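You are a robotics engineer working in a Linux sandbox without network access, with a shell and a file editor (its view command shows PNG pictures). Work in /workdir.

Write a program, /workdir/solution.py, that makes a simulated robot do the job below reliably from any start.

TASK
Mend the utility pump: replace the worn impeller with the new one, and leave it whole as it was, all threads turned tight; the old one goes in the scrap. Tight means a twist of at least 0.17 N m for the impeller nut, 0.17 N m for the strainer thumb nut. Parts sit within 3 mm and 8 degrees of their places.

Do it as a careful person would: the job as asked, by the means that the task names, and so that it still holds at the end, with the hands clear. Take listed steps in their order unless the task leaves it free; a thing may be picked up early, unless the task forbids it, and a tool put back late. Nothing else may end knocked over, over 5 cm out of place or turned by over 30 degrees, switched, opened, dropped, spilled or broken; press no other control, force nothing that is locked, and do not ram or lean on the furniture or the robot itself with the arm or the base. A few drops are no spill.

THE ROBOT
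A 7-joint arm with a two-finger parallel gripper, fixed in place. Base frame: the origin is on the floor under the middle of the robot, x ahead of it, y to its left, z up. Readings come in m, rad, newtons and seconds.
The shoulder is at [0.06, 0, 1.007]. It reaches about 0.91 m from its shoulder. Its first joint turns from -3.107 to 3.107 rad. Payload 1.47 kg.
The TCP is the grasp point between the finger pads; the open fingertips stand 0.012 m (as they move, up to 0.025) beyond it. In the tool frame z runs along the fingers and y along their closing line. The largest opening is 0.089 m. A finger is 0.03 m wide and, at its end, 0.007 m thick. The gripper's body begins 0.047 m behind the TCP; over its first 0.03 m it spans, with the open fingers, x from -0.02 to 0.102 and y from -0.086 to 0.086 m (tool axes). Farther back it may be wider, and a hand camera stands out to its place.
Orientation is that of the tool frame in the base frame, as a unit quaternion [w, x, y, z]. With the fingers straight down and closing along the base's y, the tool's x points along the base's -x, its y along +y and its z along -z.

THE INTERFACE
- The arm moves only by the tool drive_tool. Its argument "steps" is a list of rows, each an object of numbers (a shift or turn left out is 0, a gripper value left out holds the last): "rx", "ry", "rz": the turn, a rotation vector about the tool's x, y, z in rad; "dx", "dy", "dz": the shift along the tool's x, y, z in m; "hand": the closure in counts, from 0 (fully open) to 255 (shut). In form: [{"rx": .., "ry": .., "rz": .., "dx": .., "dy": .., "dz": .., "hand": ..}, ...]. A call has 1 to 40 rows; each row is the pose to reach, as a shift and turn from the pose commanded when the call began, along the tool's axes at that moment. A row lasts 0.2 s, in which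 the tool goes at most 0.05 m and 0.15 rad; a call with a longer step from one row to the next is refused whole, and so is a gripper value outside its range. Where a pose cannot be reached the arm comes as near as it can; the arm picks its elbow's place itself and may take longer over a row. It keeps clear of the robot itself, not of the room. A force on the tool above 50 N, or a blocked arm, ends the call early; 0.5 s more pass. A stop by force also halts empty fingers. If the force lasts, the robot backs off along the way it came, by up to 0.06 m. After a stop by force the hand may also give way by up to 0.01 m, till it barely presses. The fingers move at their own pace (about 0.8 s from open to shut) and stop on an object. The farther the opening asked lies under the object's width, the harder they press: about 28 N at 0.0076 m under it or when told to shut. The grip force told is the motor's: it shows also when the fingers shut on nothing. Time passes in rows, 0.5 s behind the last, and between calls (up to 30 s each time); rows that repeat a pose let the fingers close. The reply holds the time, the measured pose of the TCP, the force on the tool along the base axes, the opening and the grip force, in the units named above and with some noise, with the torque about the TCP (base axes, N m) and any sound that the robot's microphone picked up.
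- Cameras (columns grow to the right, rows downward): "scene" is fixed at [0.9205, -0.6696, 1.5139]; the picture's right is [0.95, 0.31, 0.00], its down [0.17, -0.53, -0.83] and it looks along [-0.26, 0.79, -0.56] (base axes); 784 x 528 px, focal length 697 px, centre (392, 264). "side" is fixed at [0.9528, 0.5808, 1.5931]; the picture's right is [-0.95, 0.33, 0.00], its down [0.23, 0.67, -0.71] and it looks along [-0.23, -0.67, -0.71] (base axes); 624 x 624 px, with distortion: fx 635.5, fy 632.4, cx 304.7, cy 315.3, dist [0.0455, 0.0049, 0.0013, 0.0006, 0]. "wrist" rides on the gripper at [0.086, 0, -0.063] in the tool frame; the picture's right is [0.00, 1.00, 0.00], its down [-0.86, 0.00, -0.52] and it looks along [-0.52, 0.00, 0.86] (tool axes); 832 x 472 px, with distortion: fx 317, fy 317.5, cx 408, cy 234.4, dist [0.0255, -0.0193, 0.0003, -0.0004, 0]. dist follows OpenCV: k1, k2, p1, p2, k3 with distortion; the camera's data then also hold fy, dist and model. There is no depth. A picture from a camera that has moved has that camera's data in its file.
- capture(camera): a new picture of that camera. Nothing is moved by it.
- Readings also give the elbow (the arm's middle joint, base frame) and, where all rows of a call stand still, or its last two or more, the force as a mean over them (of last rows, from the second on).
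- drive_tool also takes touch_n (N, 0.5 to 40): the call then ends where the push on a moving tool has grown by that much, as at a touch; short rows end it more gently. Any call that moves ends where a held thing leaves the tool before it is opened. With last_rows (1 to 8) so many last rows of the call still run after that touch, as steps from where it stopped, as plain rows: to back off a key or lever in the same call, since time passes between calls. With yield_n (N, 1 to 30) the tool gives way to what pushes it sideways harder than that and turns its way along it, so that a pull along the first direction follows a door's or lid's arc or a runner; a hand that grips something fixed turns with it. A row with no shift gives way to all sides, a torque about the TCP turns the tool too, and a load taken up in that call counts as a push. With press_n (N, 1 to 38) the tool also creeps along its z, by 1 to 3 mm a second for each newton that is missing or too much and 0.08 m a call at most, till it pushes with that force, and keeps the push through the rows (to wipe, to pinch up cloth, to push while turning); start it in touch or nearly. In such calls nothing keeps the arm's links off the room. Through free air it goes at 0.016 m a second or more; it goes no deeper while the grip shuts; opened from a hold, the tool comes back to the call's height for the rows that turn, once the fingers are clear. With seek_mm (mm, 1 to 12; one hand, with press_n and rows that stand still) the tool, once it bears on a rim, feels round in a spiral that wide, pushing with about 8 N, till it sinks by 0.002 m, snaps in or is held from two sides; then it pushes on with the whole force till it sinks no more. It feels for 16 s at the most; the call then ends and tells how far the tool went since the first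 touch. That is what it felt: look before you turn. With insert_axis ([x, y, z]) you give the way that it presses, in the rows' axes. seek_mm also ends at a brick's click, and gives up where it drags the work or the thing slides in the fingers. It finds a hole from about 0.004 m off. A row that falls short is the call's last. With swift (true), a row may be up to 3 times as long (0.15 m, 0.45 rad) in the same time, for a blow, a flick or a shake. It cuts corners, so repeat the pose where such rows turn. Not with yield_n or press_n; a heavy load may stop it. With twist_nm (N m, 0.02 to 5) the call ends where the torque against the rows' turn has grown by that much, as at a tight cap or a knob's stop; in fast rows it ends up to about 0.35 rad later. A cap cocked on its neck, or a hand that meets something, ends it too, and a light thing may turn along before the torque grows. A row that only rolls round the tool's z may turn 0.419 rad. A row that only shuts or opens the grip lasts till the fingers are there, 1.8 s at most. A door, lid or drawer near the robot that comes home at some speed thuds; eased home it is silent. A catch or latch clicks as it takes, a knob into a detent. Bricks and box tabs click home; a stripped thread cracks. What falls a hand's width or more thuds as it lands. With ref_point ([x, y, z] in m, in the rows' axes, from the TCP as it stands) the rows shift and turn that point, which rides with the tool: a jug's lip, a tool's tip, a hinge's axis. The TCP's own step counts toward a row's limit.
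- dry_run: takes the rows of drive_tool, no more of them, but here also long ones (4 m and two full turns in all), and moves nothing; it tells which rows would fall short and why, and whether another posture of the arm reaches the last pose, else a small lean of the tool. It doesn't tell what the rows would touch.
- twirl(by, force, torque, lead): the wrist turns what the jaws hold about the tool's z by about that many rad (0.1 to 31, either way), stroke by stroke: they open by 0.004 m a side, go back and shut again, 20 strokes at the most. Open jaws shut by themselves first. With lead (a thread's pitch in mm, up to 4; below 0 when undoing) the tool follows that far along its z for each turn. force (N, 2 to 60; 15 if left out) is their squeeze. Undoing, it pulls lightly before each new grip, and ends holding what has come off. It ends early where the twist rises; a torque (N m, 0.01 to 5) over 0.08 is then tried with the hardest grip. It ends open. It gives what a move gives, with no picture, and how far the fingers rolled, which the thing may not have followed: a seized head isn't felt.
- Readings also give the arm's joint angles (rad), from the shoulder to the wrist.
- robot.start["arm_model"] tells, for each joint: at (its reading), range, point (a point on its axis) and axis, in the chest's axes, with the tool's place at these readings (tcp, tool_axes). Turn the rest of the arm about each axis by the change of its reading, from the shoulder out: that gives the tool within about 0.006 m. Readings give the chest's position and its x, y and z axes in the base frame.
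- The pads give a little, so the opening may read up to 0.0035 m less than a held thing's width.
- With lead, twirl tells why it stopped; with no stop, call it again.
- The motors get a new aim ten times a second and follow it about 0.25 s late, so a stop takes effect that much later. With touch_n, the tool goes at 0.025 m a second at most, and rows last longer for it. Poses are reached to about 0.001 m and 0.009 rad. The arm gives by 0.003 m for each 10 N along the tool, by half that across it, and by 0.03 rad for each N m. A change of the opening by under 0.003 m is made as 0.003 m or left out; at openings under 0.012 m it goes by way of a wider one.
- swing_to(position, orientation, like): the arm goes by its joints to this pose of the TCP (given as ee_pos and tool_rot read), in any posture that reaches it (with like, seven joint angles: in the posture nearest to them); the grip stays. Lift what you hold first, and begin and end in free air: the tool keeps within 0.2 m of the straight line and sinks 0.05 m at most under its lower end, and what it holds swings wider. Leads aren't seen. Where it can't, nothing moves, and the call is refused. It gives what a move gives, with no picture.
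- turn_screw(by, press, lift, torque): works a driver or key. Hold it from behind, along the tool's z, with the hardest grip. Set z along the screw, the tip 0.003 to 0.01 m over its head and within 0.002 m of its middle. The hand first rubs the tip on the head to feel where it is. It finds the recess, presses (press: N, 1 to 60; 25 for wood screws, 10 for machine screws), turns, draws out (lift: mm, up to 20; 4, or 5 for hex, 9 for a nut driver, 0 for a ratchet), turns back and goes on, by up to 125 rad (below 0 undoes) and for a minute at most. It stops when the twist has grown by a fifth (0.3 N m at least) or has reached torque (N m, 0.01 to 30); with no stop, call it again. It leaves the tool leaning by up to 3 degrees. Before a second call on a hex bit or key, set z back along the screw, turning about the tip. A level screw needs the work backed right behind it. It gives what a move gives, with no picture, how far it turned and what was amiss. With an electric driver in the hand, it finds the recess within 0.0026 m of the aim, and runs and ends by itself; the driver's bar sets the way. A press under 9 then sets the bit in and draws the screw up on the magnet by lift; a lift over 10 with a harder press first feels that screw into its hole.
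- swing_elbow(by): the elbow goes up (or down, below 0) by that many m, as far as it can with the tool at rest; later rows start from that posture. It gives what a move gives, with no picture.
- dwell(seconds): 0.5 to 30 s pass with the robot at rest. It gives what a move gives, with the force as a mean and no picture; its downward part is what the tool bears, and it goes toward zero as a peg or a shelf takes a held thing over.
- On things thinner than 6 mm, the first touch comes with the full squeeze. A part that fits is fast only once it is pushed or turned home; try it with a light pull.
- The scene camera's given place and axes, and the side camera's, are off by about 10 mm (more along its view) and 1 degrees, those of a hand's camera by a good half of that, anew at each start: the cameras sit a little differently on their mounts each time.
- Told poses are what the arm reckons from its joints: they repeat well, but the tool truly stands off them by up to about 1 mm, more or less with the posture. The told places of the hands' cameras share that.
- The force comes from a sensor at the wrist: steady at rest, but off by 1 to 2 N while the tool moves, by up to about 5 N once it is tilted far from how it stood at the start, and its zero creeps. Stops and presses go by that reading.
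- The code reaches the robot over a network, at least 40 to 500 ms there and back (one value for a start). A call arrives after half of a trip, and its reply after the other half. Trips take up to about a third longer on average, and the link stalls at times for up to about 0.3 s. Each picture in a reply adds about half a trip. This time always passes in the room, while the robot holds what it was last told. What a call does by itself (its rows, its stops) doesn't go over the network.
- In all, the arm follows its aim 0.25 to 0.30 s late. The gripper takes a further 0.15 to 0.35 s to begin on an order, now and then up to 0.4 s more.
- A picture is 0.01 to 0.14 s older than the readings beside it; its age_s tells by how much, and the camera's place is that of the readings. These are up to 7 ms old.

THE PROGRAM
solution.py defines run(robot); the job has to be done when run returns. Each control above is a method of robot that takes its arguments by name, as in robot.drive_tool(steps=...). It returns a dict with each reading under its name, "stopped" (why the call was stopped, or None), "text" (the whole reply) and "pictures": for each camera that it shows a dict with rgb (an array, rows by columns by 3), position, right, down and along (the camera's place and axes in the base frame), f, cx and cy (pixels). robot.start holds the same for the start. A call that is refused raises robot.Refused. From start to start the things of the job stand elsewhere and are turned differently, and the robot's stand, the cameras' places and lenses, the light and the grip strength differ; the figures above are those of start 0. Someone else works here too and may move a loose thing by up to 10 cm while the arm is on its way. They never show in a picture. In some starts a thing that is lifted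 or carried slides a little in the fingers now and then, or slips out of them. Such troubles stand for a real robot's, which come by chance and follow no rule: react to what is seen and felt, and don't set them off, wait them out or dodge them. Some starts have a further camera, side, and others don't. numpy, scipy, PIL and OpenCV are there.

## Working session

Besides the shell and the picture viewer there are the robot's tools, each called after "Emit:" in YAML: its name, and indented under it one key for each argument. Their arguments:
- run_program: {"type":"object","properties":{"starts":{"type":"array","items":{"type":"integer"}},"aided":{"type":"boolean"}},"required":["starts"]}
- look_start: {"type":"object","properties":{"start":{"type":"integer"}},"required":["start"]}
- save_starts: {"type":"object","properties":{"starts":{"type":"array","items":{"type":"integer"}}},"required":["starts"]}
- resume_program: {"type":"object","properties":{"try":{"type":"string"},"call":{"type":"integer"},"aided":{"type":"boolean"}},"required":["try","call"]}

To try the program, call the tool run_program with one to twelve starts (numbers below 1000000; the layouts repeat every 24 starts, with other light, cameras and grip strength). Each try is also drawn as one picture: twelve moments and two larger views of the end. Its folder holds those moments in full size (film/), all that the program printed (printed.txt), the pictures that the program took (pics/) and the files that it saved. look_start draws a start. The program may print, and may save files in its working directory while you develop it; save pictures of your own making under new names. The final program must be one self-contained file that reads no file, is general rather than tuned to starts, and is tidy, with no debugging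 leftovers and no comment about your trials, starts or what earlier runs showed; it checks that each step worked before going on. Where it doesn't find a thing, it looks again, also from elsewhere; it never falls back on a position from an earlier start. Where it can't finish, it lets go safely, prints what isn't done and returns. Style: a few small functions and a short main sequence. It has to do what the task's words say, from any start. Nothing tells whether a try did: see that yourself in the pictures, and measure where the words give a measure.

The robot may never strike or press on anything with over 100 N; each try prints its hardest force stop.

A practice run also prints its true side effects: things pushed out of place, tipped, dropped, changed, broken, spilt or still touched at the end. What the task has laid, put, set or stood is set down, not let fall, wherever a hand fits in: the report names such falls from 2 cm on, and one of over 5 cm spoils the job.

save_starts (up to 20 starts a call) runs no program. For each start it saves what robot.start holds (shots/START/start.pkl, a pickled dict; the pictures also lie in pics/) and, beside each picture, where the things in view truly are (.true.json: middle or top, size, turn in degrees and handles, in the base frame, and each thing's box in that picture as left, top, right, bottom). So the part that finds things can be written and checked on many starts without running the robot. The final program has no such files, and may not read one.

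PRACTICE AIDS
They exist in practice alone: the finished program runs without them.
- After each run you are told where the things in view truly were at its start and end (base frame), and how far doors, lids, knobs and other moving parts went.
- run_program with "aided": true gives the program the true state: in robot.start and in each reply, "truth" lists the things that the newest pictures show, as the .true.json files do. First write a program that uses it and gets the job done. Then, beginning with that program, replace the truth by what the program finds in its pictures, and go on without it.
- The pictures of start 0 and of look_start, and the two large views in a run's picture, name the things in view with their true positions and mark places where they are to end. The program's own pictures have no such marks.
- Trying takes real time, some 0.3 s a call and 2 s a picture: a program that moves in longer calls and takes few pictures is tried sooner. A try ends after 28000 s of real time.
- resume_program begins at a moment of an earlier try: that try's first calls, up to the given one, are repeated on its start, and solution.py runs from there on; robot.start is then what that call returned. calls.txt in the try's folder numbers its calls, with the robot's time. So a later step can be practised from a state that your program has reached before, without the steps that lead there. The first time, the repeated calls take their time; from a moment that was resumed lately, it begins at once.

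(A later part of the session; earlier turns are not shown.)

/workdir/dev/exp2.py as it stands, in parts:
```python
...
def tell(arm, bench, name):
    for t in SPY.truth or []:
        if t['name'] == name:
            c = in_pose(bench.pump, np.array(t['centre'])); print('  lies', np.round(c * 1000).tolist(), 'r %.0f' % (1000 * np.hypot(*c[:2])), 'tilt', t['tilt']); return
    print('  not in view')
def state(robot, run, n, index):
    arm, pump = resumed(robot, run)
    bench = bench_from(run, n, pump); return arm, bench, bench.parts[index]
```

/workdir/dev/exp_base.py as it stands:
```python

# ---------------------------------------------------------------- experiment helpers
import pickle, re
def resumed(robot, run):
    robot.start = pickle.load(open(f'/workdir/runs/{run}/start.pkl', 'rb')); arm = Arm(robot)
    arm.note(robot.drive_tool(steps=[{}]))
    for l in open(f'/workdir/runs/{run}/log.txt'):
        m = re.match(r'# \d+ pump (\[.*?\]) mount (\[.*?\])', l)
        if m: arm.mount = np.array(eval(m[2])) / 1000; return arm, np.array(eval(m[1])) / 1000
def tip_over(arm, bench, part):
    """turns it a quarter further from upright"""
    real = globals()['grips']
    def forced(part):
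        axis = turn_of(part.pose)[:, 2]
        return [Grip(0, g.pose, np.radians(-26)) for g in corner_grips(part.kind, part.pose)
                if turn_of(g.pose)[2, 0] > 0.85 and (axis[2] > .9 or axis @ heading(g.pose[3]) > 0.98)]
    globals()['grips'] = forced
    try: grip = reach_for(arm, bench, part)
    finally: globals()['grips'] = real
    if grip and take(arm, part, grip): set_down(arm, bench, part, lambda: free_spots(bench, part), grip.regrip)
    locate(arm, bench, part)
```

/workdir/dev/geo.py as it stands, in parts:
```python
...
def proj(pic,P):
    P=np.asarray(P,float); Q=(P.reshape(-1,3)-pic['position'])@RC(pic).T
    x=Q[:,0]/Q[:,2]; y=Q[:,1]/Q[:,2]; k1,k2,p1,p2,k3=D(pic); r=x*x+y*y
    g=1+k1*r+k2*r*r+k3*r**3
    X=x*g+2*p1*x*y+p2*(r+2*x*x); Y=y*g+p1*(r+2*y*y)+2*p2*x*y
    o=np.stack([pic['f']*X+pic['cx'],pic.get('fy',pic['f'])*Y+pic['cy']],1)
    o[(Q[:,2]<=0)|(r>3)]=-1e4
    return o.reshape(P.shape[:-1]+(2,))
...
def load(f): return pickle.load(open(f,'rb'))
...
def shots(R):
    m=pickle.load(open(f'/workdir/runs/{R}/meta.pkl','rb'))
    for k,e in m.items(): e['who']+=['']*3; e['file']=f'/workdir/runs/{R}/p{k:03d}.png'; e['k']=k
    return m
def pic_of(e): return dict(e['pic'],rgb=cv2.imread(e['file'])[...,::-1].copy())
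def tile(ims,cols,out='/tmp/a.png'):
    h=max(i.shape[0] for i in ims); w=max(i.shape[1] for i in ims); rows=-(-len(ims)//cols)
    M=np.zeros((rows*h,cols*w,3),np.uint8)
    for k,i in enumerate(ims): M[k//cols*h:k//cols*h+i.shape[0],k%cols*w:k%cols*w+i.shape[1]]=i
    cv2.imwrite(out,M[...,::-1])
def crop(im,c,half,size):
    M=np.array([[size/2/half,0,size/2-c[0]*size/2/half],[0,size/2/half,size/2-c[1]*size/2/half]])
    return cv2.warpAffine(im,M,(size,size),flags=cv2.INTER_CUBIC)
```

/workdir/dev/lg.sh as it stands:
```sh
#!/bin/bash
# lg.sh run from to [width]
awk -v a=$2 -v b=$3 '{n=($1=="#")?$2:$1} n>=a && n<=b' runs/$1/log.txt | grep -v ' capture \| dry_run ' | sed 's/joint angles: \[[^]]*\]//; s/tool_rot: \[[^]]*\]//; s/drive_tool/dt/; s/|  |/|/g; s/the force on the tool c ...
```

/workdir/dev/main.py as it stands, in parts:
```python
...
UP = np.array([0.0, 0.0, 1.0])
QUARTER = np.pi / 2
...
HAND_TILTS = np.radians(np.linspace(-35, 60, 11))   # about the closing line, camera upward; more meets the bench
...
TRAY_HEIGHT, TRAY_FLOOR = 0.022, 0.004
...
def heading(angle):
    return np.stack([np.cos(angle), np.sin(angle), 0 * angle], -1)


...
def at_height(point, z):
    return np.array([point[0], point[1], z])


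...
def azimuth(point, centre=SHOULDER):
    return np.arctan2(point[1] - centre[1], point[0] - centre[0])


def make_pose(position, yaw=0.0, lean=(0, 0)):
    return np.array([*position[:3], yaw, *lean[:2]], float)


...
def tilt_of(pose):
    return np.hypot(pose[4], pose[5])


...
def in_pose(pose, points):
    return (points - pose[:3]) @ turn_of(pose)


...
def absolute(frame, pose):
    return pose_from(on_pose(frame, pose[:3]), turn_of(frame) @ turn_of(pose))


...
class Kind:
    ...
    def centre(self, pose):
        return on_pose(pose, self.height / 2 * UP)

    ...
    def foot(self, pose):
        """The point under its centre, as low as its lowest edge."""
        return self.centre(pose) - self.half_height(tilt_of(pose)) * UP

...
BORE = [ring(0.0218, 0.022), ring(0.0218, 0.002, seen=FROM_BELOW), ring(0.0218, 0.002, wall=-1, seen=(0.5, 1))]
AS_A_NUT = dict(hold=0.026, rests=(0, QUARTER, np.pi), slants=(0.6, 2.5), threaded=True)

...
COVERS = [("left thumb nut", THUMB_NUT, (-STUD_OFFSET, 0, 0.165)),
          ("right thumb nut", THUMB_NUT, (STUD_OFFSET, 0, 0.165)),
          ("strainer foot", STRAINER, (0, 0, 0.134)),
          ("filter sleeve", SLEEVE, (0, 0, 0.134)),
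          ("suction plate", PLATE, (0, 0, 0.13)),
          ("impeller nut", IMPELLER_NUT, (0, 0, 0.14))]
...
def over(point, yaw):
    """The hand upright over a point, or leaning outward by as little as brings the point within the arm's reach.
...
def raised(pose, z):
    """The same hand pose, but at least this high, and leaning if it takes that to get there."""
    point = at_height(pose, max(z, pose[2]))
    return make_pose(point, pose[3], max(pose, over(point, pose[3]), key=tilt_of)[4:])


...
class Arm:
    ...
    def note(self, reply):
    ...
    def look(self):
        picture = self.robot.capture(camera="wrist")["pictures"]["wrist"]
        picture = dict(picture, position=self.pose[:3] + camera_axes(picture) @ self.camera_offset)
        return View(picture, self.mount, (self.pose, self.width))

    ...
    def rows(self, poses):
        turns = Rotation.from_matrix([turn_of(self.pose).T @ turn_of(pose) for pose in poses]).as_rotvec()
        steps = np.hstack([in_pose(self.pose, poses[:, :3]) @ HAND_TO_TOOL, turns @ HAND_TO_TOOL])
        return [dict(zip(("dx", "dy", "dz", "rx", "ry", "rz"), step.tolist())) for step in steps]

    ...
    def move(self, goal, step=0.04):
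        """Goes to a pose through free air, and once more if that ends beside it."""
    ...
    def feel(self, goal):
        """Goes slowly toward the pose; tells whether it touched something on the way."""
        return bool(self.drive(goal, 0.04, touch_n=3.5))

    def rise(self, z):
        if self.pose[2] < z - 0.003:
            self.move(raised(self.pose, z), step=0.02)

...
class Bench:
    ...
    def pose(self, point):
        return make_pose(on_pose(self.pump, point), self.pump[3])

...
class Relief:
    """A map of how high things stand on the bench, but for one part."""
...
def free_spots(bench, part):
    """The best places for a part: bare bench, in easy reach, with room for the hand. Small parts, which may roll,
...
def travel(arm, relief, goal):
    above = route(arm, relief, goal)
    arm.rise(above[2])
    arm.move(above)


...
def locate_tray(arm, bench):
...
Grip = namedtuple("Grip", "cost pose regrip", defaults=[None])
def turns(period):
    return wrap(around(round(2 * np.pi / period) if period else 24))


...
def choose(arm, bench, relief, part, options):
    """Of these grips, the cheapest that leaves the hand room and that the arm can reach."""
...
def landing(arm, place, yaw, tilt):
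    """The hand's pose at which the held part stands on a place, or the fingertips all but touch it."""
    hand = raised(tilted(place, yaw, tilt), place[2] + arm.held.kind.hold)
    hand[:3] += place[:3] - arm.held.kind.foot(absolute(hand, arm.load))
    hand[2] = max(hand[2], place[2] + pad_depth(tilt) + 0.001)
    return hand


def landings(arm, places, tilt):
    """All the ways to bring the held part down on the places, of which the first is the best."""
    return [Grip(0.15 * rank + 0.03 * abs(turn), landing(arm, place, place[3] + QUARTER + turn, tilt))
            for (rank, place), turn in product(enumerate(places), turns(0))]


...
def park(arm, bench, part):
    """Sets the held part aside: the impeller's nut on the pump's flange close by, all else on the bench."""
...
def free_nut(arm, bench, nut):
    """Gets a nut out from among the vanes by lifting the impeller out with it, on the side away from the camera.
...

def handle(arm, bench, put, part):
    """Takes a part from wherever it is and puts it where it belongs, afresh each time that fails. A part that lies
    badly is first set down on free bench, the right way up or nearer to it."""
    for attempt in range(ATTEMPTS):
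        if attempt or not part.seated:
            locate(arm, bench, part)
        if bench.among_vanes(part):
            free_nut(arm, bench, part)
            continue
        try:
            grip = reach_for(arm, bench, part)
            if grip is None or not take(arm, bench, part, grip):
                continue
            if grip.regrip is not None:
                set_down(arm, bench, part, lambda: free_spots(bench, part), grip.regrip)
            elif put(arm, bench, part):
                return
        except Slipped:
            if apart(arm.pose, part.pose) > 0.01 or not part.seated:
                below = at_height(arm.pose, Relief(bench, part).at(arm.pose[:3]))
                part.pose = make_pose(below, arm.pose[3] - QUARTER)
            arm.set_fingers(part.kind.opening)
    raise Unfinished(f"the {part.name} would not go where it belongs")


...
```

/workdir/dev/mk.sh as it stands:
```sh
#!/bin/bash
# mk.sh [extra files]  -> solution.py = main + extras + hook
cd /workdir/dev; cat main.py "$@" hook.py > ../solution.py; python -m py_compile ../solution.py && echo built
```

```bash
cd /workdir; cat > dev/exp3.py <<'EOF'

def tip_out(arm, bench, impeller):
    relief, nut = Relief(bench, impeller), bench.parts[len(COVERS) - 1]
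    for p in bench.parts: print(p.name, np.round(1000 * in_pose(bench.pump, p.pose[:3])))
    options = landings(arm, free_spots(bench, impeller), HAND_TILTS[-1])
    tipped = choose(arm, bench, relief, impeller, options).pose
    place = impeller.kind.foot(absolute(tipped, arm.load)); place = make_pose(at_height(place, bench.pump[2]))
    print('place', np.round(1000 * in_pose(bench.pump, place[:3])), 'yaw', np.degrees(tipped[3] - bench.pump[3]))
    poses = [landing(arm, place + make_pose(0.002 * UP), tipped[3], tilt) for tilt in np.linspace(0, 1.0, 21)]
    travel(arm, relief, poses[0]); arm.move(raised(poses[0], poses[0][2] + 0.03))
    if arm.feel(poses[0]): raise SystemExit
    for k in range(0, 20, 4):
        r = arm.note(arm.robot.drive_tool(steps=arm.rows(np.array(poses[k + 1:k + 5])), touch_n=8))
        arm.look(); print('tilt %.0f' % np.degrees(tilt_of(arm.pose)), r['stopped'], end=''); tell(arm, bench, 'impeller nut')
    arm.move(raised(poses[-1], poses[-1][2] + 0.04)); arm.move(raised(poses[0], poses[0][2] + 0.2)); arm.look(); tell(arm, bench, 'impeller nut')
    raise SystemExit
def run(robot):
    arm, bench, part = state(robot, '017_start27', 145, 5)
    arm.look(); t = [t for t in SPY.truth if t['name'] == 'impeller nut'][0]
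    part.pose = make_pose(np.array(t['centre']))
    try: free_nut(arm, bench, part)
    except SystemExit: pass
EOF
cd dev; ./mk.sh exp_base.py exp2.py exp3.py
```

```text
built
```

Emit:
resume_program:
  try: "019_start27"
  call: 142
  aided: true

```text
start 27: the program ran to its end; ended at 846 s after 25 calls; force stops 0; side effects: su shaft nut on the floor; su worn is still touched; picture: runs/031_start27/film.png
truly, at the start (base frame, m): new impeller middle [0.457, 0.277, 0.753], turned 26.0 degrees; suction plate middle [0.559, 0.389, 0.881], turned -45.0 degrees; strainer foot middle [0.559, 0.389, 0.897], turned -45.0 degrees; strainer thumb nut middle [0.519, 0.429, 0.912], turned -45.0 degrees; strainer thumb nut middle [0.598, 0.349, 0.912], turned -45.0 degrees; scrap top [0.624, 0.173, 0.744], turned -109.0 degrees
truly, at the end (base frame, m): new impeller middle [0.457, 0.277, 0.753], turned 26.0 degrees; suction plate middle [0.426, 0.574, 0.751], turned -45.0 degrees; inlet filter sleeve middle [0.389, 0.35, 0.752], turned -45.0 degrees; strainer foot middle [0.303, 0.452, 0.763], turned -45.0 degrees; impeller nut middle [0.388, -0.21, 0.01], turned -25.0 degrees; strainer thumb nut middle [0.419, 0.423, 0.747], turned 30.0 degrees; strainer thumb nut middle [0.528, 0.231, 0.747], turned -60.0 degrees; worn impeller middle [0.476, 0.164, 0.954], turned -134.0 degrees; scrap top [0.624, 0.173, 0.744], turned -109.0 degrees; scrap tray middle [0.624, 0.173, 0.752], turned -109.0 degrees; pump leaflet middle [0.817, 0.414, 0.873], turned -50.0 degrees
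left thumb nut [-123.  -75.    0.]
right thumb nut [  90. -133.    0.]
strainer foot [-225. -137.   -0.]
filter sleeve [ -92. -148.    0.]
suction plate [-226.   36.    0.]
impeller nut [ 29.  10. 127.]
worn impeller [ -1.   0. 114.]
new impeller [   7. -151.    0.]
place [ 100. -218.    0.] yaw 90.0
tilt 11 None  lies [101.0, -295.0, -97.0] r 312 tilt 119
tilt 23 None  lies [304.0, -543.0, -730.0] r 623 tilt 90
tilt 34 None  lies [305.0, -542.0, -730.0] r 622 tilt 90
tilt 46 None  lies [305.0, -542.0, -730.0] r 622 tilt 90
tilt 57 None  lies [305.0, -542.0, -730.0] r 622 tilt 90
  lies [305.0, -542.0, -730.0] r 622 tilt 90
15 heard: worn impeller ['free_nut']
real 49 s, cpu 1 s
```

```bash
cd /workdir; cat dev/geo.py | head -40; python - <<'EOF'
import pickle, numpy as np, glob
for run in sorted(glob.glob('runs/0[12][0-9]_start27'))+['runs/031_start27']:
    try: M = pickle.load(open(run+'/meta.pkl','rb'))
    except Exception as e: print(run, 'no meta'); continue
    out=[]
    for k in sorted(M):
        for t in M[k]['truth'] or []:
            if t['name']=='impeller nut':
                s=(tuple(np.round(np.array(t['centre'])*1000).astype(int)), round(t['tilt']), round(t['yaw']))
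                if not out or out[-1][1]!=s: out.append((k,s))
    print(run, [(k,[int(v) for v in s[0]],s[1],s[2]) for k,s in out][:6])
EOF
```

```text
import numpy as np, cv2, pickle
def K(pic): return np.array([[pic['f'],0,pic['cx']],[0,pic.get('fy',pic['f']),pic['cy']],[0,0,1.]])
def D(pic): return np.array(pic.get('dist',np.zeros(5)),float)
def RC(pic): return np.array([pic['right'],pic['down'],pic['along']],float)
def proj(pic,P):
    P=np.asarray(P,float); Q=(P.reshape(-1,3)-pic['position'])@RC(pic).T
    x=Q[:,0]/Q[:,2]; y=Q[:,1]/Q[:,2]; k1,k2,p1,p2,k3=D(pic); r=x*x+y*y
    g=1+k1*r+k2*r*r+k3*r**3
    X=x*g+2*p1*x*y+p2*(r+2*x*x); Y=y*g+p1*(r+2*y*y)+2*p2*x*y
    o=np.stack([pic['f']*X+pic['cx'],pic.get('fy',pic['f'])*Y+pic['cy']],1)
    o[(Q[:,2]<=0)|(r>3)]=-1e4
    return o.reshape(P.shape[:-1]+(2,))
def ortho(pic,c,z,half,res,yaw=0):
    n=int(2*half/res); a=(np.arange(n)-n/2+.5)*res
    U,V=np.meshgrid(a,-a); u=np.array([np.cos(yaw),np.sin(yaw),0]); v=np.array([-np.sin(yaw),np.cos(yaw),0])
    P=np.array([c[0],c[1],z])+U[...,None]*u+V[...,None]*v
    m=proj(pic,P).astype(np.float32)
    return cv2.remap(pic['rgb'],m[...,0],m[...,1],cv2.INTER_CUBIC)
def load(f): return pickle.load(open(f,'rb'))
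import glob
from scipy.spatial.transform import Rotation
def shots(R):
    m=pickle.load(open(f'/workdir/runs/{R}/meta.pkl','rb'))
    for k,e in m.items(): e['who']+=['']*3; e['file']=f'/workdir/runs/{R}/p{k:03d}.png'; e['k']=k
    return m
def pic_of(e): return dict(e['pic'],rgb=cv2.imread(e['file'])[...,::-1].copy())
def tile(ims,cols,out='/tmp/a.png'):
    h=max(i.shape[0] for i in ims); w=max(i.shape[1] for i in ims); rows=-(-len(ims)//cols)
    M=np.zeros((rows*h,cols*w,3),np.uint8)
    for k,i in enumerate(ims): M[k//cols*h:k//cols*h+i.shape[0],k%cols*w:k%cols*w+i.shape[1]]=i
    cv2.imwrite(out,M[...,::-1])
def crop(im,c,half,size):
    M=np.array([[size/2/half,0,size/2-c[0]*size/2/half],[0,size/2/half,size/2-c[1]*size/2/half]])
    return cv2.warpAffine(im,M,(size,size),flags=cv2.INTER_CUBIC)
runs/013_start27 [(115, [169, 22, 53], 0, 84)]
runs/017_start27 [(144, [520, 350, 877], 0, -45), (194, [559, 388, 958], 1, -45), (204, [559, 389, 887], 0, -43)]
runs/018_start27 no meta
runs/019_start27 [(6, [587, 375, 867], 88, -155)]
runs/020_start27 [(6, [556, 356, 867], 139, 91)]
runs/021_start27 [(6, [580, 275, 747], 0, -88)]
runs/022_start27 [(6, [575, 340, 877], 180, 47)]
runs/023_start27 []
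runs/024_start27 [(6, [568, 359, 867], 87, 161)]
runs/025_start27 []
runs/026_start27 [(4, [587, 375, 867], 88, -155), (22, [589, 377, 867], 87, -147), (42, [589, 378, 867], 87, -145), (105, [589, 379, 867], 87, -143), (225, [590, 379, 867], 87, -138), (253, [590, 379, 867], 87, -136)]
runs/027_start27 [(4, [587, 375, 867], 88, -155), (32, [-331, 781, 15], 0, 170)]
runs/028_start27 [(2, [587, 375, 867], 88, -155), (13, [584, 126, 779], 90, -178), (17, [585, 126, 779], 89, -178)]
runs/029_start27 [(2, [556, 356, 867], 139, 91), (13, [587, 126, 776], 178, 135), (15, [589, 125, 776], 178, 136)]
runs/031_start27 [(2, [587, 375, 867], 88, -155), (14, [421, 109, 643], 119, -168), (16, [387, -210, 10], 90, -25), (18, [388, -210, 10], 90, -25)]
```

```bash
cd /workdir/dev; python - <<'EOF'
from geo import *
ims=[]
for run in ['019_start27','020_start27','024_start27','026_start27']:
    M=shots(run); n=0
    for k,e in M.items():
        T=[t for t in e['truth'] or [] if t['name']=='impeller nut']
        if T and e['cam']=='wrist' and np.linalg.norm(e['pic']['position']-np.array(T[0]['centre']))<0.22:
            p=pic_of(e); c=proj(p,np.array(T[0]['centre'])); ims.append(crop(p['rgb'],c,70,300)); n+=1
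            if n==4: break
    while n<4: ims.append(np.zeros((300,300,3),np.uint8)); n+=1
tile(ims,4)
EOF
```

```text
(no output)
```

View /tmp/a.png

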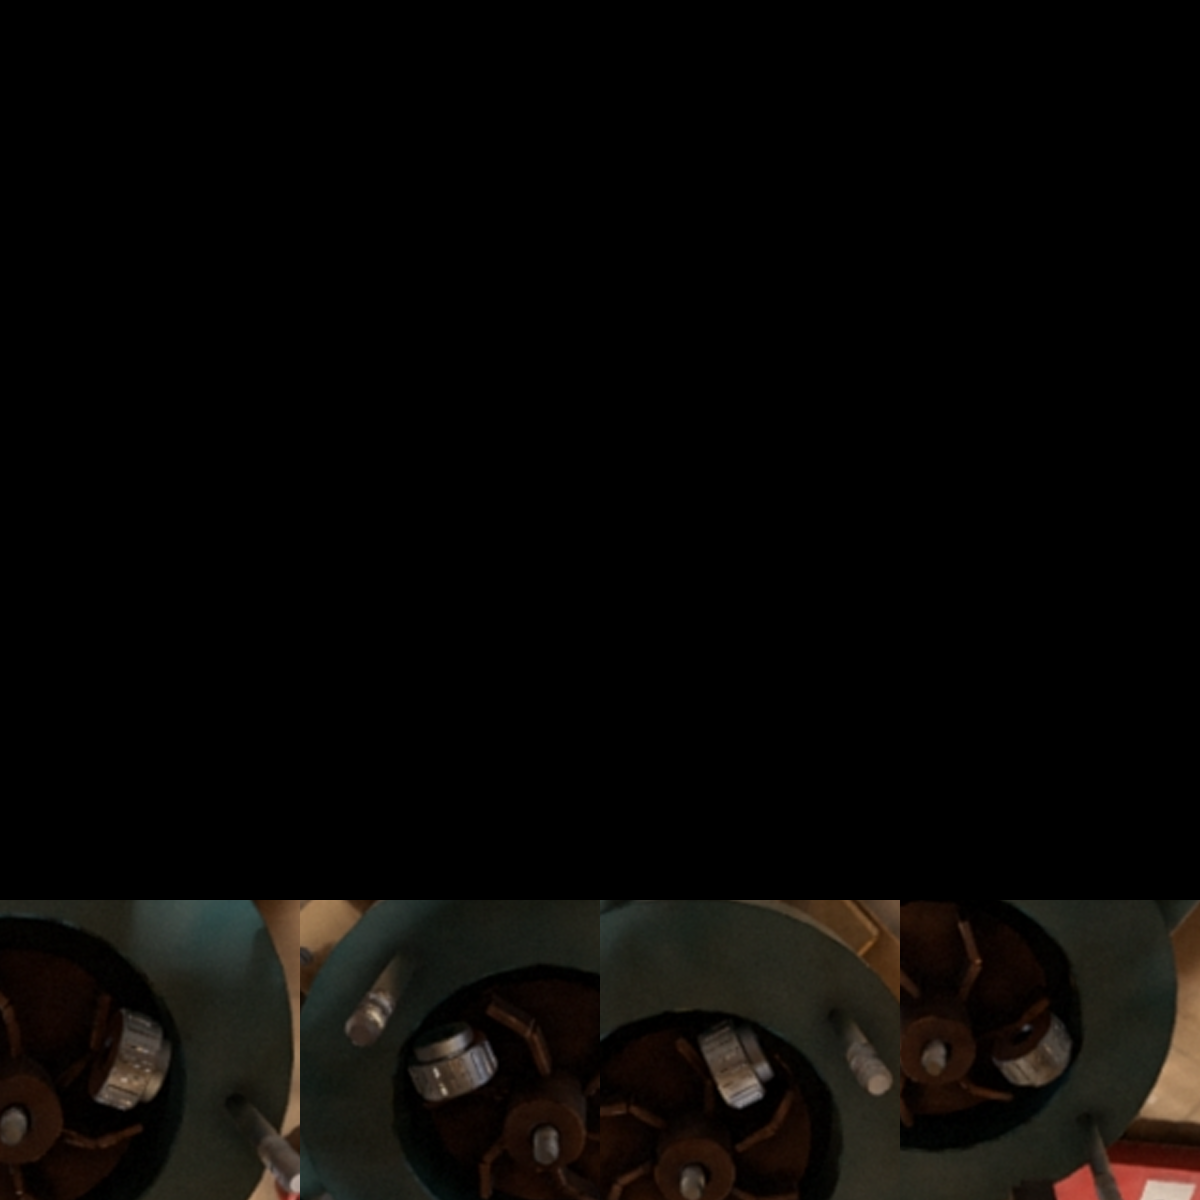

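```bash
cd /workdir; python - <<'EOF'
import re
s=open('dev/main.py').read()
a=s.index('def tip_out('); b=s.index('def handle(')
s=s[:a]+'''def tip_out(arm, bench, impeller):
    """Tilts the held impeller in the empty tray, whose rim catches the nut that lies on it, and sets it aside."""
    relief, floor = Relief(bench, impeller), bench.tray + make_pose(TRAY_FLOOR * UP)
    yaw = choose(arm, bench, relief, impeller, landings(arm, [floor], HAND_TILTS[-1], QUARTER)).pose[3]
    poses = [landing(arm, floor + make_pose(0.003 * UP), yaw, tilt) for tilt in np.linspace(0, HAND_TILTS[-1], 7)]
    travel(arm, relief, poses[0])
    for pose in poses:
        if arm.feel(pose):
            break
    arm.rise(floor[2] + 0.1)
    bench.parts[len(COVERS) - 1].pose = floor
    return park(arm, bench, impeller)


def free_nut(arm, bench, nut):
    """Gets a nut out from among the vanes by lifting the impeller out with it, on the side away from the camera.
    What had to be undone for that is then done again."""
    *_, worn, new = bench.parts
    impeller = worn if worn.seated else new
    yaw = over(impeller.pose, azimuth(bench.pump, nut.kind.centre(nut.pose)))[3]
    impeller.pose = make_pose(impeller.pose, yaw - QUARTER)
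    locate_tray(arm, bench)
    detour = [(park, worn), (tip_out, new), (park, nut), (scrap, worn), (fit, new)]
    for put, part in detour if impeller is new else [(tip_out, worn)]:
        handle(arm, bench, put, part)


'''+s[b:]
s=s.replace('''def landings(arm, places, tilt):
    """All the ways to bring the held part down on the places, of which the first is the best."""
    return [Grip(0.15 * rank + 0.03 * abs(turn), landing(arm, place, place[3] + QUARTER + turn, tilt))
            for (rank, place), turn in product(enumerate(places), turns(0))]''','''def landings(arm, places, tilt, period=0):
    """All the ways to bring the held part down on the places, of which the first is the best."""
    return [Grip(0.15 * rank + 0.03 * abs(turn), landing(arm, place, place[3] + QUARTER + turn, tilt))
            for (rank, place), turn in product(enumerate(places), turns(period))]''')
open('dev/main.py','w').write(s)
EOF
cat > dev/exp3.py <<'EOF'

def run(robot):
    arm, bench, part = state(robot, '017_start27', 145, 5)
    part.pose = part.seat + make_pose(0.02 * heading(0.))
    try:
        handle(arm, bench, park, part); tell(arm, bench, 'impeller nut')
    except Unfinished as e: print('Unfinished', e)
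EOF
cd dev; ./mk.sh exp_base.py exp2.py exp3.py
```

```text
built
```

Emit:
resume_program:
  try: "019_start27"
  call: 142
  aided: true

```text
start 27: the program ran to its end; ended at 1339 s after 237 calls; force stops 0; side effects: none; picture: runs/032_start27/film.png
truly, at the start (base frame, m): new impeller middle [0.457, 0.277, 0.753], turned 26.0 degrees; suction plate middle [0.559, 0.389, 0.881], turned -45.0 degrees; strainer foot middle [0.559, 0.389, 0.897], turned -45.0 degrees; strainer thumb nut middle [0.519, 0.429, 0.912], turned -45.0 degrees; strainer thumb nut middle [0.598, 0.349, 0.912], turned -45.0 degrees; scrap top [0.624, 0.173, 0.744], turned -109.0 degrees
truly, at the end (base frame, m): new impeller middle [0.457, 0.277, 0.753], turned 26.0 degrees; suction plate middle [0.426, 0.574, 0.751], turned -45.0 degrees; inlet filter sleeve middle [0.389, 0.35, 0.752], turned -45.0 degrees; strainer foot middle [0.303, 0.452, 0.763], turned -45.0 degrees; impeller nut middle [0.421, 0.471, 0.747], turned 121.0 degrees; strainer thumb nut middle [0.419, 0.423, 0.747], turned 30.0 degrees; strainer thumb nut middle [0.528, 0.231, 0.747], turned -60.0 degrees; worn impeller middle [0.48, 0.158, 0.753], turned -129.0 degrees; scrap top [0.625, 0.175, 0.744], turned -109.0 degrees; scrap tray middle [0.625, 0.175, 0.752], turned -109.0 degrees; pump leaflet middle [0.817, 0.414, 0.873], turned -50.0 degrees
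  lies [-156.0, -40.0, 7.0] r 161 tilt 0
12 vanes [579.9, 376.3, 867.6] y0 t90@-30 true-est [1.0, 2.2, -0.6] tilt 88; 55 inspect impeller nut 0.37; 64 inspect impeller nut 0.28; 70 inspect impeller nut 0.31; 81 inspect impeller nut 0.28; 101 inspect impeller nut 0.34; 114 inspect impeller nut 0.25; 123 inspect impeller nut 0.34; 136 inspect impeller nut 0.48; 145 inspect impeller nut 0.27; 152 inspect impeller nut 0.31; 159 inspect impeller nut 0.28; 166 inspect impeller nut 0.30; 174 inspect impeller nut 0.24; 182 inspect impeller nut 0.24; 183 choose impeller nut; 202 choose impeller nut
real 607 s, cpu 94 s
```

```bash
cd /workdir; dev/lg.sh 032_start27 13 240 230 | grep -v 'move<travel\|move<rise<travel' | cut -c1-260
```

```text
13 dt [impeller nut] move<rise<search<locate_tray  :: t: 837.0 | [0.5587, 0.3881, 0.9994] | force: [0.6, -0.2, -0.5] |  width: 0.0293 | force: 0.1 | 
14 dt [impeller nut] move<search<locate_tray<free_nut  :: t: 841.5 | [0.625, 0.1727, 0.9998] | force: [0.6, -0.2, -0.5] |  width: 0.0293 | force: 0.0 | 
# 16 choose worn impeller cost 0.00 crowd 0.11 [559.0, 389.0, 895.5] y150 t0@-90 regrip None
17 dt [worn impeller] set_fingers<reach_for<free_nut<handle  :: t: 843.4 | [0.6251, 0.1727, 0.9993] | force: [0.6, 0.1, -0.5] |  width: 0.0385 | force: 0.0 | 
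19 dt [worn impeller] feel<reach_for<free_nut  :: t: 851.0 | [0.5589, 0.3898, 0.8954] | force: [0.6, -0.2, -0.6] |  width: 0.0385 | force: 0.2 | 
20 dt [worn impeller] set_fingers<take<free_nut<handle  :: t: 852.2 | [0.5584, 0.3895, 0.895] | force: [-0.2, -0.9, -0.4] |  width: 0.0211 | force: 26.4 | 
# 21 choose worn impeller cost 0.05 crowd 0.00 [600.8, 178.5, 796.2] y-20 t60@-200 regrip None
25 dt [worn impeller] feel<tip_out<free_nut  :: t: 867.7 | [0.624, 0.1702, 0.7879] | force: [0.6, -0.1, -1.3] |  width: 0.0211 | force: 25.7 | 
26 dt [worn impeller] feel<tip_out<free_nut  :: t: 868.7 | [0.6201, 0.1721, 0.7942] | force: [0.9, -0.4, -1.0] |  width: 0.0211 | force: 26.0 | 
27 dt [worn impeller] feel<tip_out<free_nut  :: t: 869.7 | [0.6148, 0.1726, 0.798] | force: [0.6, 0.3, -0.5] |  width: 0.0211 | force: 26.3 | 
28 dt [worn impeller] feel<tip_out<free_nut  :: t: 870.9 | [0.6106, 0.1753, 0.8005] | force: [0.4, 0.0, -1.0] |  width: 0.0211 | force: 25.6 | 
29 dt [worn impeller] feel<tip_out<free_nut  :: t: 872.0 | [0.6066, 0.1764, 0.8028] | force: [0.6, -0.2, -1.2] |  width: 0.0211 | force: 25.5 | 
30 dt [worn impeller] feel<tip_out<free_nut  :: t: 873.2 | [0.6044, 0.1778, 0.8017] | force: [0.6, 0.2, -1.1] |  width: 0.0211 | force: 26.1 | 
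31 dt [worn impeller] feel<tip_out<free_nut  :: t: 874.3 | [0.6001, 0.1787, 0.7989] | force: [0.0, 0.4, -1.2] |  width: 0.0211 | force: 26.1 | 
32 dt [worn impeller] move<rise<tip_out  :: t: 875.5 | [0.6004, 0.1782, 0.8438] | force: [0.3, 0.2, -1.2] |  width: 0.0211 | force: 25.6 | 
# 33 choose worn impeller cost 0.00 crowd 0.00 [480.9, 158.8, 781.4] y45 t0@-90 regrip None
36 dt [worn impeller] move<set_down<park<tip_out  :: t: 881.6 | [0.4811, 0.1577, 0.8354] | force: [0.3, 0.3, -0.8] |  width: 0.0211 | force: 26.0 | 
37 dt [worn impeller] feel<set_down<park<tip_out  :: t: 884.8 | [0.4815, 0.1589, 0.7807] | force: [0.3, 0.1, -0.5] |  width: 0.0211 | force: 25.9 | stopped in row 2: touch
38 dt [worn impeller] set_fingers<set_down<park<tip_out  :: t: 886.2 | [0.4815, 0.1589, 0.7807] | force: [0.3, -0.2, -0.2] |  width: 0.0381 | force: 0.0 | 
39 dt [worn impeller] move<rise<set_down<park  :: t: 887.6 | [0.4813, 0.1595, 0.8513] | force: [0.7, 0.1, -0.4] |  width: 0.0381 | force: 0.0 | 
# 40 confirm ok at [480.1, 158.9, 739.9] y-45 t0@-90 :: 0.69 [480.3, 157.7, 739.9] y-69 t0@-90 / 0.00 None true-est [-0.3, 0.3, 0.1] tilt 0
# 44 confirm NONE at [624.0, 171.0, 743.9] y160 t0@-90 :: 0.14 [615.8, 163.3, 743.9] y160 t0@-90 / 0.24 [626.8, 159.0, 754.6] y160 t87@-212 true-est [0.0, 2.0, 1.1] tilt 0
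45 dt [impeller nut] set_fingers<hunt<locate  :: t: 897.5 | [0.6239, 0.1717, 0.9695] | force: [0.6, -0.2, -0.7] |  width: 0.0876 | force: 0.1 | 
# 55 inspect impeller nut 0.37 at [534.1, 224.7, 754.0] -> [535.7, 227.8, 754.0] y160 t0@-90 :: 0.37 [535.7, 227.8, 754.0] y160 t0@-90 / 0.56 [526.6, 231.7, 741.1] y160 t10@-37 true-est [-7.7, 3.2, -14.0] tilt 0
# 64 inspect impeller nut 0.28 at [488.7, 154.7, 765.9] -> [485.7, 155.0, 779.9] y160 t180@-90 :: 0.28 [485.7, 155.0, 779.9] y160 t180@-90 / 0.65 [480.4, 158.9, 751.7] y160 t5@-95 true-est [-5.7, 3.0, -19.9] tilt 0
# 70 inspect impeller nut 0.31 at [624.0, 171.0, 743.9] -> [643.0, 166.1, 757.9] y160 t180@-90 :: 0.31 [643.0, 166.1, 757.9] y160 t180@-90 / 0.33 [645.5, 169.4, 752.6] y160 t180@-90 true-est [-19.0, 6.9, 1.1] tilt 0
# 81 inspect impeller nut 0.28 at [461.0, 269.7, 766.0] -> [435.2, 265.9, 764.7] y160 t92@-36 :: 0.28 [435.2, 265.9, 764.7] y160 t92@-36 / 0.63 [458.1, 277.4, 751.9] y160 t5@-127 true-est [16.2, 15.1, -11.4] tilt 0
# 101 inspect impeller nut 0.34 at [519.7, 232.0, 754.0] -> [533.8, 228.0, 754.0] y160 t0@-90 :: 0.34 [533.8, 228.0, 754.0] y160 t0@-90 / 0.50 [527.9, 230.4, 740.4] y160 t0@-90 true-est [-5.8, 3.0, -14.0] tilt 0
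# 114 inspect impeller nut 0.25 at [314.0, 463.7, 786.5] -> [321.9, 459.1, 777.4] y160 t85@-223 :: 0.23 [324.6, 462.5, 781.2] y160 t91@-219 / 0.30 [321.9, 459.1, 777.4] y160 t85@-223 true-est [-13.8, -11.9, -15.0] tilt 0
# 123 inspect impeller nut 0.34 at [416.1, 423.9, 754.0] -> [419.1, 428.1, 754.0] y160 t0@-90 :: 0.34 [419.1, 428.1, 754.0] y160 t0@-90 / 0.54 [418.9, 422.4, 740.8] y160 t0@-90 true-est [-0.1, -5.1, -14.0] tilt 0
# 136 inspect impeller nut 0.48 at [574.1, 170.4, 743.9] -> [585.2, 174.6, 749.6] y160 t49@-158 :: 0.33 [580.3, 171.2, 757.9] y160 t180@-90 / 0.53 [585.2, 174.6, 749.6] y160 t49@-158 true-est [-0.3, 0.4, -0.2] tilt 55
# 145 inspect impeller nut 0.27 at [473.1, 162.9, 765.9] -> [492.6, 137.1, 764.6] y160 t95@58 :: 0.27 [492.6, 137.1, 764.6] y160 t95@58 / 0.62 [479.9, 158.9, 751.4] y160 t5@-81 true-est [-16.3, 15.0, -11.0] tilt 0
# 152 inspect impeller nut 0.31 at [606.1, 447.0, 780.0] -> [613.4, 450.5, 790.6] y160 t94@-141 :: 0.31 [613.4, 450.5, 790.6] y160 t94@-141 / 0.26 [622.7, 438.8, 773.9] y160 t89@-145 true-est [-189.0, -23.1, -43.1] tilt 0
# 159 inspect impeller nut 0.28 at [615.9, 341.2, 779.9] -> [615.2, 324.7, 790.6] y160 t84@-223 :: 0.28 [615.2, 324.7, 790.6] y160 t84@-223 / 0.29 [623.1, 334.1, 749.5] y160 t87@-225 true-est [-82.1, -98.5, -44.3] tilt 0
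# 166 inspect impeller nut 0.30 at [589.6, 471.3, 748.9] -> [613.8, 451.7, 790.6] y160 t97@-137 :: 0.30 [613.8, 451.7, 790.6] y160 t97@-137 / 0.32 [613.1, 453.0, 787.3] y160 t96@-129 true-est [-189.7, -24.0, -42.8] tilt 0
# 174 inspect impeller nut 0.24 at [639.9, 106.1, 742.6] -> [642.3, 94.7, 754.6] y160 t94@67 :: 0.24 [642.3, 94.7, 754.6] y160 t94@67 / 0.26 [656.6, 113.6, 791.0] y160 t89@-14 true-est [-21.1, 71.9, -2.1] tilt 0
# 182 inspect impeller nut 0.24 at [374.1, 349.3, 764.1] -> [375.8, 349.7, 746.9] y160 t39@5 :: 0.22 [363.2, 342.9, 774.7] y160 t87@17 / 0.29 [375.8, 349.7, 746.9] y160 t39@5 true-est [8.9, -0.1, -0.3] tilt 0
# 183 choose impeller nut cost 3.50 crowd 2.34 [593.4, 167.0, 770.7] y-23 t16@-23 regrip -16
184 dt [impeller nut] set_fingers<reach_for  :: t: 1254.8 | [0.3746, 0.3486, 0.8643] | force: [0.4, -0.1, -0.6] |  width: 0.0376 | force: 0.0 | 
186 dt [impeller nut] feel<reach_for  :: t: 1259.2 | [0.5935, 0.1673, 0.841] | force: [0.4, -0.1, 0.0] |  width: 0.0376 | force: 0.1 | 
# 187 confirm ok at [585.2, 174.6, 749.6] y160 t49@-158 :: 0.68 [583.0, 175.5, 749.6] y160 t53@-158 / 0.31 [576.6, 173.1, 755.5] y160 t180@-90 true-est [2.1, -0.4, 0.2] tilt 55
188 dt [impeller nut] feel<reach_for  :: t: 1262.0 | [0.5908, 0.1681, 0.7951] | force: [0.3, -0.3, -0.2] |  width: 0.0376 | force: 0.1 | 
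# 189 confirm ok at [583.0, 175.5, 749.6] y160 t53@-158 :: 0.61 [582.7, 175.6, 749.6] y160 t52@-155 / 0.31 [568.7, 178.6, 755.1] y160 t180@-90 true-est [2.2, -0.3, 0.0] tilt 55
190 dt [impeller nut] feel<reach_for  :: t: 1264.3 | [0.5907, 0.1683, 0.7714] | force: [0.7, -0.4, -0.3] |  width: 0.0376 | force: 0.0 | stopped in row 1: touch
191 dt [impeller nut] set_fingers<take  :: t: 1265.7 | [0.5908, 0.1682, 0.7722] | force: [0.9, -0.3, 1.6] |  width: 0.0235 | force: 26.4 | 
# 192 choose impeller nut cost 0.02 crowd 0.06 [425.5, 483.7, 770.0] y75 t16@75 regrip None
195 dt [impeller nut] move<set_down  :: t: 1273.5 | [0.4245, 0.4844, 0.8257] | force: [0.6, -0.2, -0.3] |  width: 0.0235 | force: 26.1 | 
196 dt [impeller nut] feel<set_down  :: t: 1276.7 | [0.4241, 0.4831, 0.7682] | force: [0.4, -0.1, 0.0] |  width: 0.0235 | force: 26.1 | stopped in row 2: touch
197 dt [impeller nut] set_fingers<set_down  :: t: 1278.1 | [0.4241, 0.4831, 0.7682] | force: [0.6, 0.0, -0.3] |  width: 0.0372 | force: 0.0 | 
198 dt [impeller nut] move<rise<set_down  :: t: 1279.7 | [0.4246, 0.4837, 0.8399] | force: [0.6, 0.2, -0.5] |  width: 0.0372 | force: 0.1 | 
# 201 confirm ok at [418.2, 476.4, 750.6] y-105 t90@-60 :: 0.49 [416.2, 479.1, 750.6] y-105 t67@-60 / 0.39 [419.8, 469.0, 753.9] y-105 t180@-90 true-est [0.5, -1.5, -3.3] tilt 55
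# 202 choose impeller nut cost 1.51 crowd 0.13 [420.2, 472.2, 769.4] y-60 t12@-240 regrip 60
204 dt [impeller nut] feel<reach_for  :: t: 1290.7 | [0.4197, 0.4715, 0.8385] | force: [0.7, 0.2, -0.2] |  width: 0.0372 | force: 0.1 | 
# 205 confirm ok at [416.2, 479.1, 750.6] y-105 t67@-60 :: 0.71 [418.1, 475.8, 750.6] y-105 t56@-63 / 0.62 [422.2, 467.8, 740.7] y-105 t0@-90 true-est [-0.8, 1.4, -4.6] tilt 55
206 dt [impeller nut] feel<reach_for  :: t: 1293.4 | [0.4213, 0.4705, 0.7954] | force: [0.2, -0.2, -0.3] |  width: 0.0372 | force: 0.0 | 
# 207 confirm ok at [418.1, 475.8, 750.6] y-105 t56@-63 :: 0.76 [418.7, 475.3, 750.6] y-105 t53@-65 / 0.42 [421.8, 468.4, 755.8] y-105 t180@-90 true-est [-1.0, 1.8, -4.9] tilt 55
208 dt [impeller nut] feel<reach_for  :: t: 1295.4 | [0.4214, 0.4686, 0.7711] | force: [0.3, 0.0, -0.5] |  width: 0.0372 | force: 0.1 | 
209 dt [impeller nut] set_fingers<take  :: t: 1296.8 | [0.4213, 0.4686, 0.7712] | force: [0.5, 0.0, -0.2] |  width: 0.0205 | force: 25.7 | 
# 212 choose impeller nut cost 0.65 crowd 0.10 [451.0, 493.6, 766.4] y-45 t60@-225 regrip None
215 dt [impeller nut] move<set_down  :: t: 1303.1 | [0.4511, 0.4936, 0.8223] | force: [0.8, -0.1, -0.6] |  width: 0.0205 | force: 25.5 | 
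216 dt [impeller nut] feel<set_down  :: t: 1306.3 | [0.4509, 0.4933, 0.7655] | force: [-0.2, -0.6, 0.1] |  width: 0.0205 | force: 25.9 | stopped in row 2: touch
217 dt [impeller nut] set_fingers<set_down  :: t: 1308.5 | [0.4509, 0.4933, 0.7655] | force: [0.4, 0.0, -0.7] |  width: 0.0376 | force: 0.1 | 
218 dt [impeller nut] move<rise<set_down  :: t: 1310.0 | [0.4506, 0.4936, 0.8365] | force: [0.6, 0.2, -0.7] |  width: 0.0376 | force: 0.0 | 
# 221 confirm ok at [458.9, 486.1, 739.9] y-85 t0@-90 :: 0.75 [459.1, 484.2, 739.9] y-85 t0@-90 / 0.55 [458.1, 484.2, 753.9] y-85 t180@-90 true-est [-0.1, 0.8, 0.1] tilt 0
# 222 choose impeller nut cost 0.05 crowd 0.13 [459.1, 484.2, 765.9] y95 t0@-90 regrip None
224 dt [impeller nut] feel<reach_for  :: t: 1322.9 | [0.4583, 0.4841, 0.8364] | force: [0.5, 0.0, -0.2] |  width: 0.0376 | force: 0.2 | 
# 225 confirm ok at [459.1, 484.2, 739.9] y-85 t0@-90 :: 0.90 [459.5, 484.3, 739.9] y-85 t0@-90 / 0.52 [459.8, 482.5, 753.9] y-85 t180@-90 true-est [-0.5, 0.7, 0.1] tilt 0
226 dt [impeller nut] feel<reach_for  :: t: 1325.8 | [0.4598, 0.4842, 0.7908] | force: [0.5, 0.0, -0.4] |  width: 0.0376 | force: 0.2 | 
# 227 confirm ok at [459.5, 484.3, 739.9] y-85 t0@-90 :: 0.81 [459.4, 484.3, 739.9] y-85 t0@-90 / 0.68 [460.7, 470.5, 750.6] y-85 t80@-265 true-est [-0.4, 0.7, 0.1] tilt 0
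228 dt [impeller nut] feel<reach_for  :: t: 1327.7 | [0.4592, 0.4839, 0.7659] | force: [0.7, -0.3, -0.3] |  width: 0.0376 | force: 0.0 | 
229 dt [impeller nut] set_fingers<take  :: t: 1329.2 | [0.4592, 0.4846, 0.7657] | force: [0.5, 0.0, -0.1] |  width: 0.0205 | force: 26.1 | 
# 230 choose impeller nut cost 0.02 crowd 0.00 [421.2, 470.0, 765.9] y75 t0@-90 regrip None
233 dt [impeller nut] move<set_down<park  :: t: 1333.2 | [0.4214, 0.4701, 0.82] | force: [0.6, -0.2, -0.9] |  width: 0.0205 | force: 26.1 | 
234 dt [impeller nut] feel<set_down<park  :: t: 1336.3 | [0.4209, 0.4714, 0.7658] | force: [0.2, -0.2, 0.2] |  width: 0.0205 | force: 26.0 | stopped in row 2: touch
235 dt [impeller nut] set_fingers<set_down<park  :: t: 1337.5 | [0.4209, 0.4714, 0.7657] | force: [0.4, 0.0, -0.3] |  width: 0.0376 | force: 0.1 | 
236 dt [impeller nut] move<rise<set_down<park  :: t: 1339.0 | [0.4209, 0.4706, 0.8358] | force: [0.6, 0.2, -0.6] |  width: 0.0376 | force: 0.1 | 
# 237 confirm ok at [421.6, 470.3, 739.9] y-105 t0@-90 :: 0.85 [421.0, 471.1, 739.9] y-105 t0@-90 / 0.49 [420.5, 469.5, 753.9] y-105 t180@-90 true-est [0.0, -0.1, 0.1] tilt 0
```

```bash
cd /workdir; python - <<'EOF'
import pickle, numpy as np, glob, collections
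C=collections.defaultdict(set)
for f in sorted(glob.glob('runs/*/meta.pkl')):
    try: M=pickle.load(open(f,'rb'))
    except Exception: continue
    for k,e in M.items():
        if not isinstance(e,dict): continue
        for t in e.get('truth') or []:
            if 'nut' in t['name'] and t.get('tilt',0)>6 and t['centre'][2]<0.89:
                C[(t['name'],int(round(t['tilt']/3)*3),round(t['centre'][2],3))].add(f.split('/')[1])
for k in sorted(C): print(k,sorted(C[k]))
EOF
```

```text
('impeller nut', 51, 0.867) ['013_start41']
('impeller nut', 54, 0.75) ['032_start27']
('impeller nut', 54, 0.754) ['032_start27']
('impeller nut', 87, 0.867) ['019_start27', '024_start27', '026_start27', '027_start27', '028_start27', '030_start27', '031_start27', '032_start27']
('impeller nut', 90, 0.01) ['013_start28', '031_start27']
('impeller nut', 90, 0.779) ['028_start27', '030_start27']
('impeller nut', 99, 0.867) ['017_start46']
('impeller nut', 120, 0.643) ['031_start27']
('impeller nut', 138, 0.867) ['020_start27', '029_start27']
('impeller nut', 177, 0.776) ['029_start27']
('impeller nut', 180, 0.747) ['013_start41']
('impeller nut', 180, 0.877) ['022_start27']
('impeller nut', 180, 0.887) ['013_start41']
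('strainer thumb nut', 90, 0.751) ['015_start24', '016_start24']
('strainer thumb nut', 180, 0.747) ['013_start34']
```

```bash
cd /workdir; sed -i 's/slants=(0.6, 2.5), threaded=True/slants=(0.5, 0.9, 2.5), threaded=True/' dev/main.py; cd dev; ./mk.sh exp_base.py exp2.py exp3.py; cd ..; python - <<'EOF'
import pickle, numpy as np
M=pickle.load(open('runs/017_start46/meta.pkl','rb')); last=None
for k,e in M.items():
    for t in e.get('truth') or []:
        if t['name']=='impeller nut':
            s=(np.round(np.array(t['centre'])*1000).tolist(), round(t['tilt']))
            if s!=last: print(k,e['who'][:4],e['part'],s); last=s
EOF
tail -5 runs/017_start46/calls.txt
```

```text
built
136 ['look', 'check_place', 'park', 'handle'] impeller nut ([484.0, 314.0, 877.0], 0)
188 ['look', 'insert', 'fit', 'handle'] impeller nut ([524.0, 353.0, 959.0], 1)
196 ['look', 'look_at', 'locate', 'handle'] impeller nut ([511.0, 322.0, 867.0], 98)
430 1530.9 s capture
431 1534.3 s drive_tool
432 1534.4 s capture
433 1537.5 s drive_tool
434 1537.7 s capture
```

Emit:
resume_program:
  try: "020_start27"
  call: 142
  aided: true

```text
start 27: the program ran to its end; ended at 1181 s after 209 calls; force stops 0; side effects: none; picture: runs/033_start27/film.png
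truly, at the start (base frame, m): new impeller middle [0.457, 0.277, 0.753], turned 26.0 degrees; suction plate middle [0.559, 0.389, 0.881], turned -45.0 degrees; strainer foot middle [0.559, 0.389, 0.897], turned -45.0 degrees; strainer thumb nut middle [0.519, 0.429, 0.912], turned -45.0 degrees; strainer thumb nut middle [0.598, 0.349, 0.912], turned -45.0 degrees; scrap top [0.624, 0.173, 0.744], turned -109.0 degrees
truly, at the end (base frame, m): new impeller middle [0.457, 0.277, 0.753], turned 26.0 degrees; suction plate middle [0.426, 0.574, 0.751], turned -45.0 degrees; inlet filter sleeve middle [0.389, 0.35, 0.752], turned -45.0 degrees; strainer foot middle [0.303, 0.454, 0.763], turned -45.0 degrees; impeller nut middle [0.42, 0.47, 0.747], turned 60.0 degrees; strainer thumb nut middle [0.419, 0.423, 0.747], turned 30.0 degrees; strainer thumb nut middle [0.52, 0.232, 0.747], turned -66.0 degrees; worn impeller middle [0.311, 0.329, 0.753], turned 84.0 degrees; scrap top [0.623, 0.173, 0.744], turned -109.0 degrees; scrap tray middle [0.623, 0.173, 0.752], turned -109.0 degrees; pump leaflet middle [0.817, 0.414, 0.873], turned -50.0 degrees
  lies [-156.0, -41.0, 7.0] r 161 tilt 0
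12 vanes [557.9, 364.3, 867.6] y0 t90@-93 true-est [-1.5, -1.3, -0.6] tilt 139; 31 left the tool: worn impeller ['rise', 'tip_out']; 44 inspect worn impeller 0.71; 82 inspect worn impeller 0.61; 120 inspect impeller nut 0.62; 121 choose impeller nut; 148 choose impeller nut; 182 inspect impeller nut 0.28; 191 inspect impeller nut 0.71
real 493 s, cpu 40 s
```

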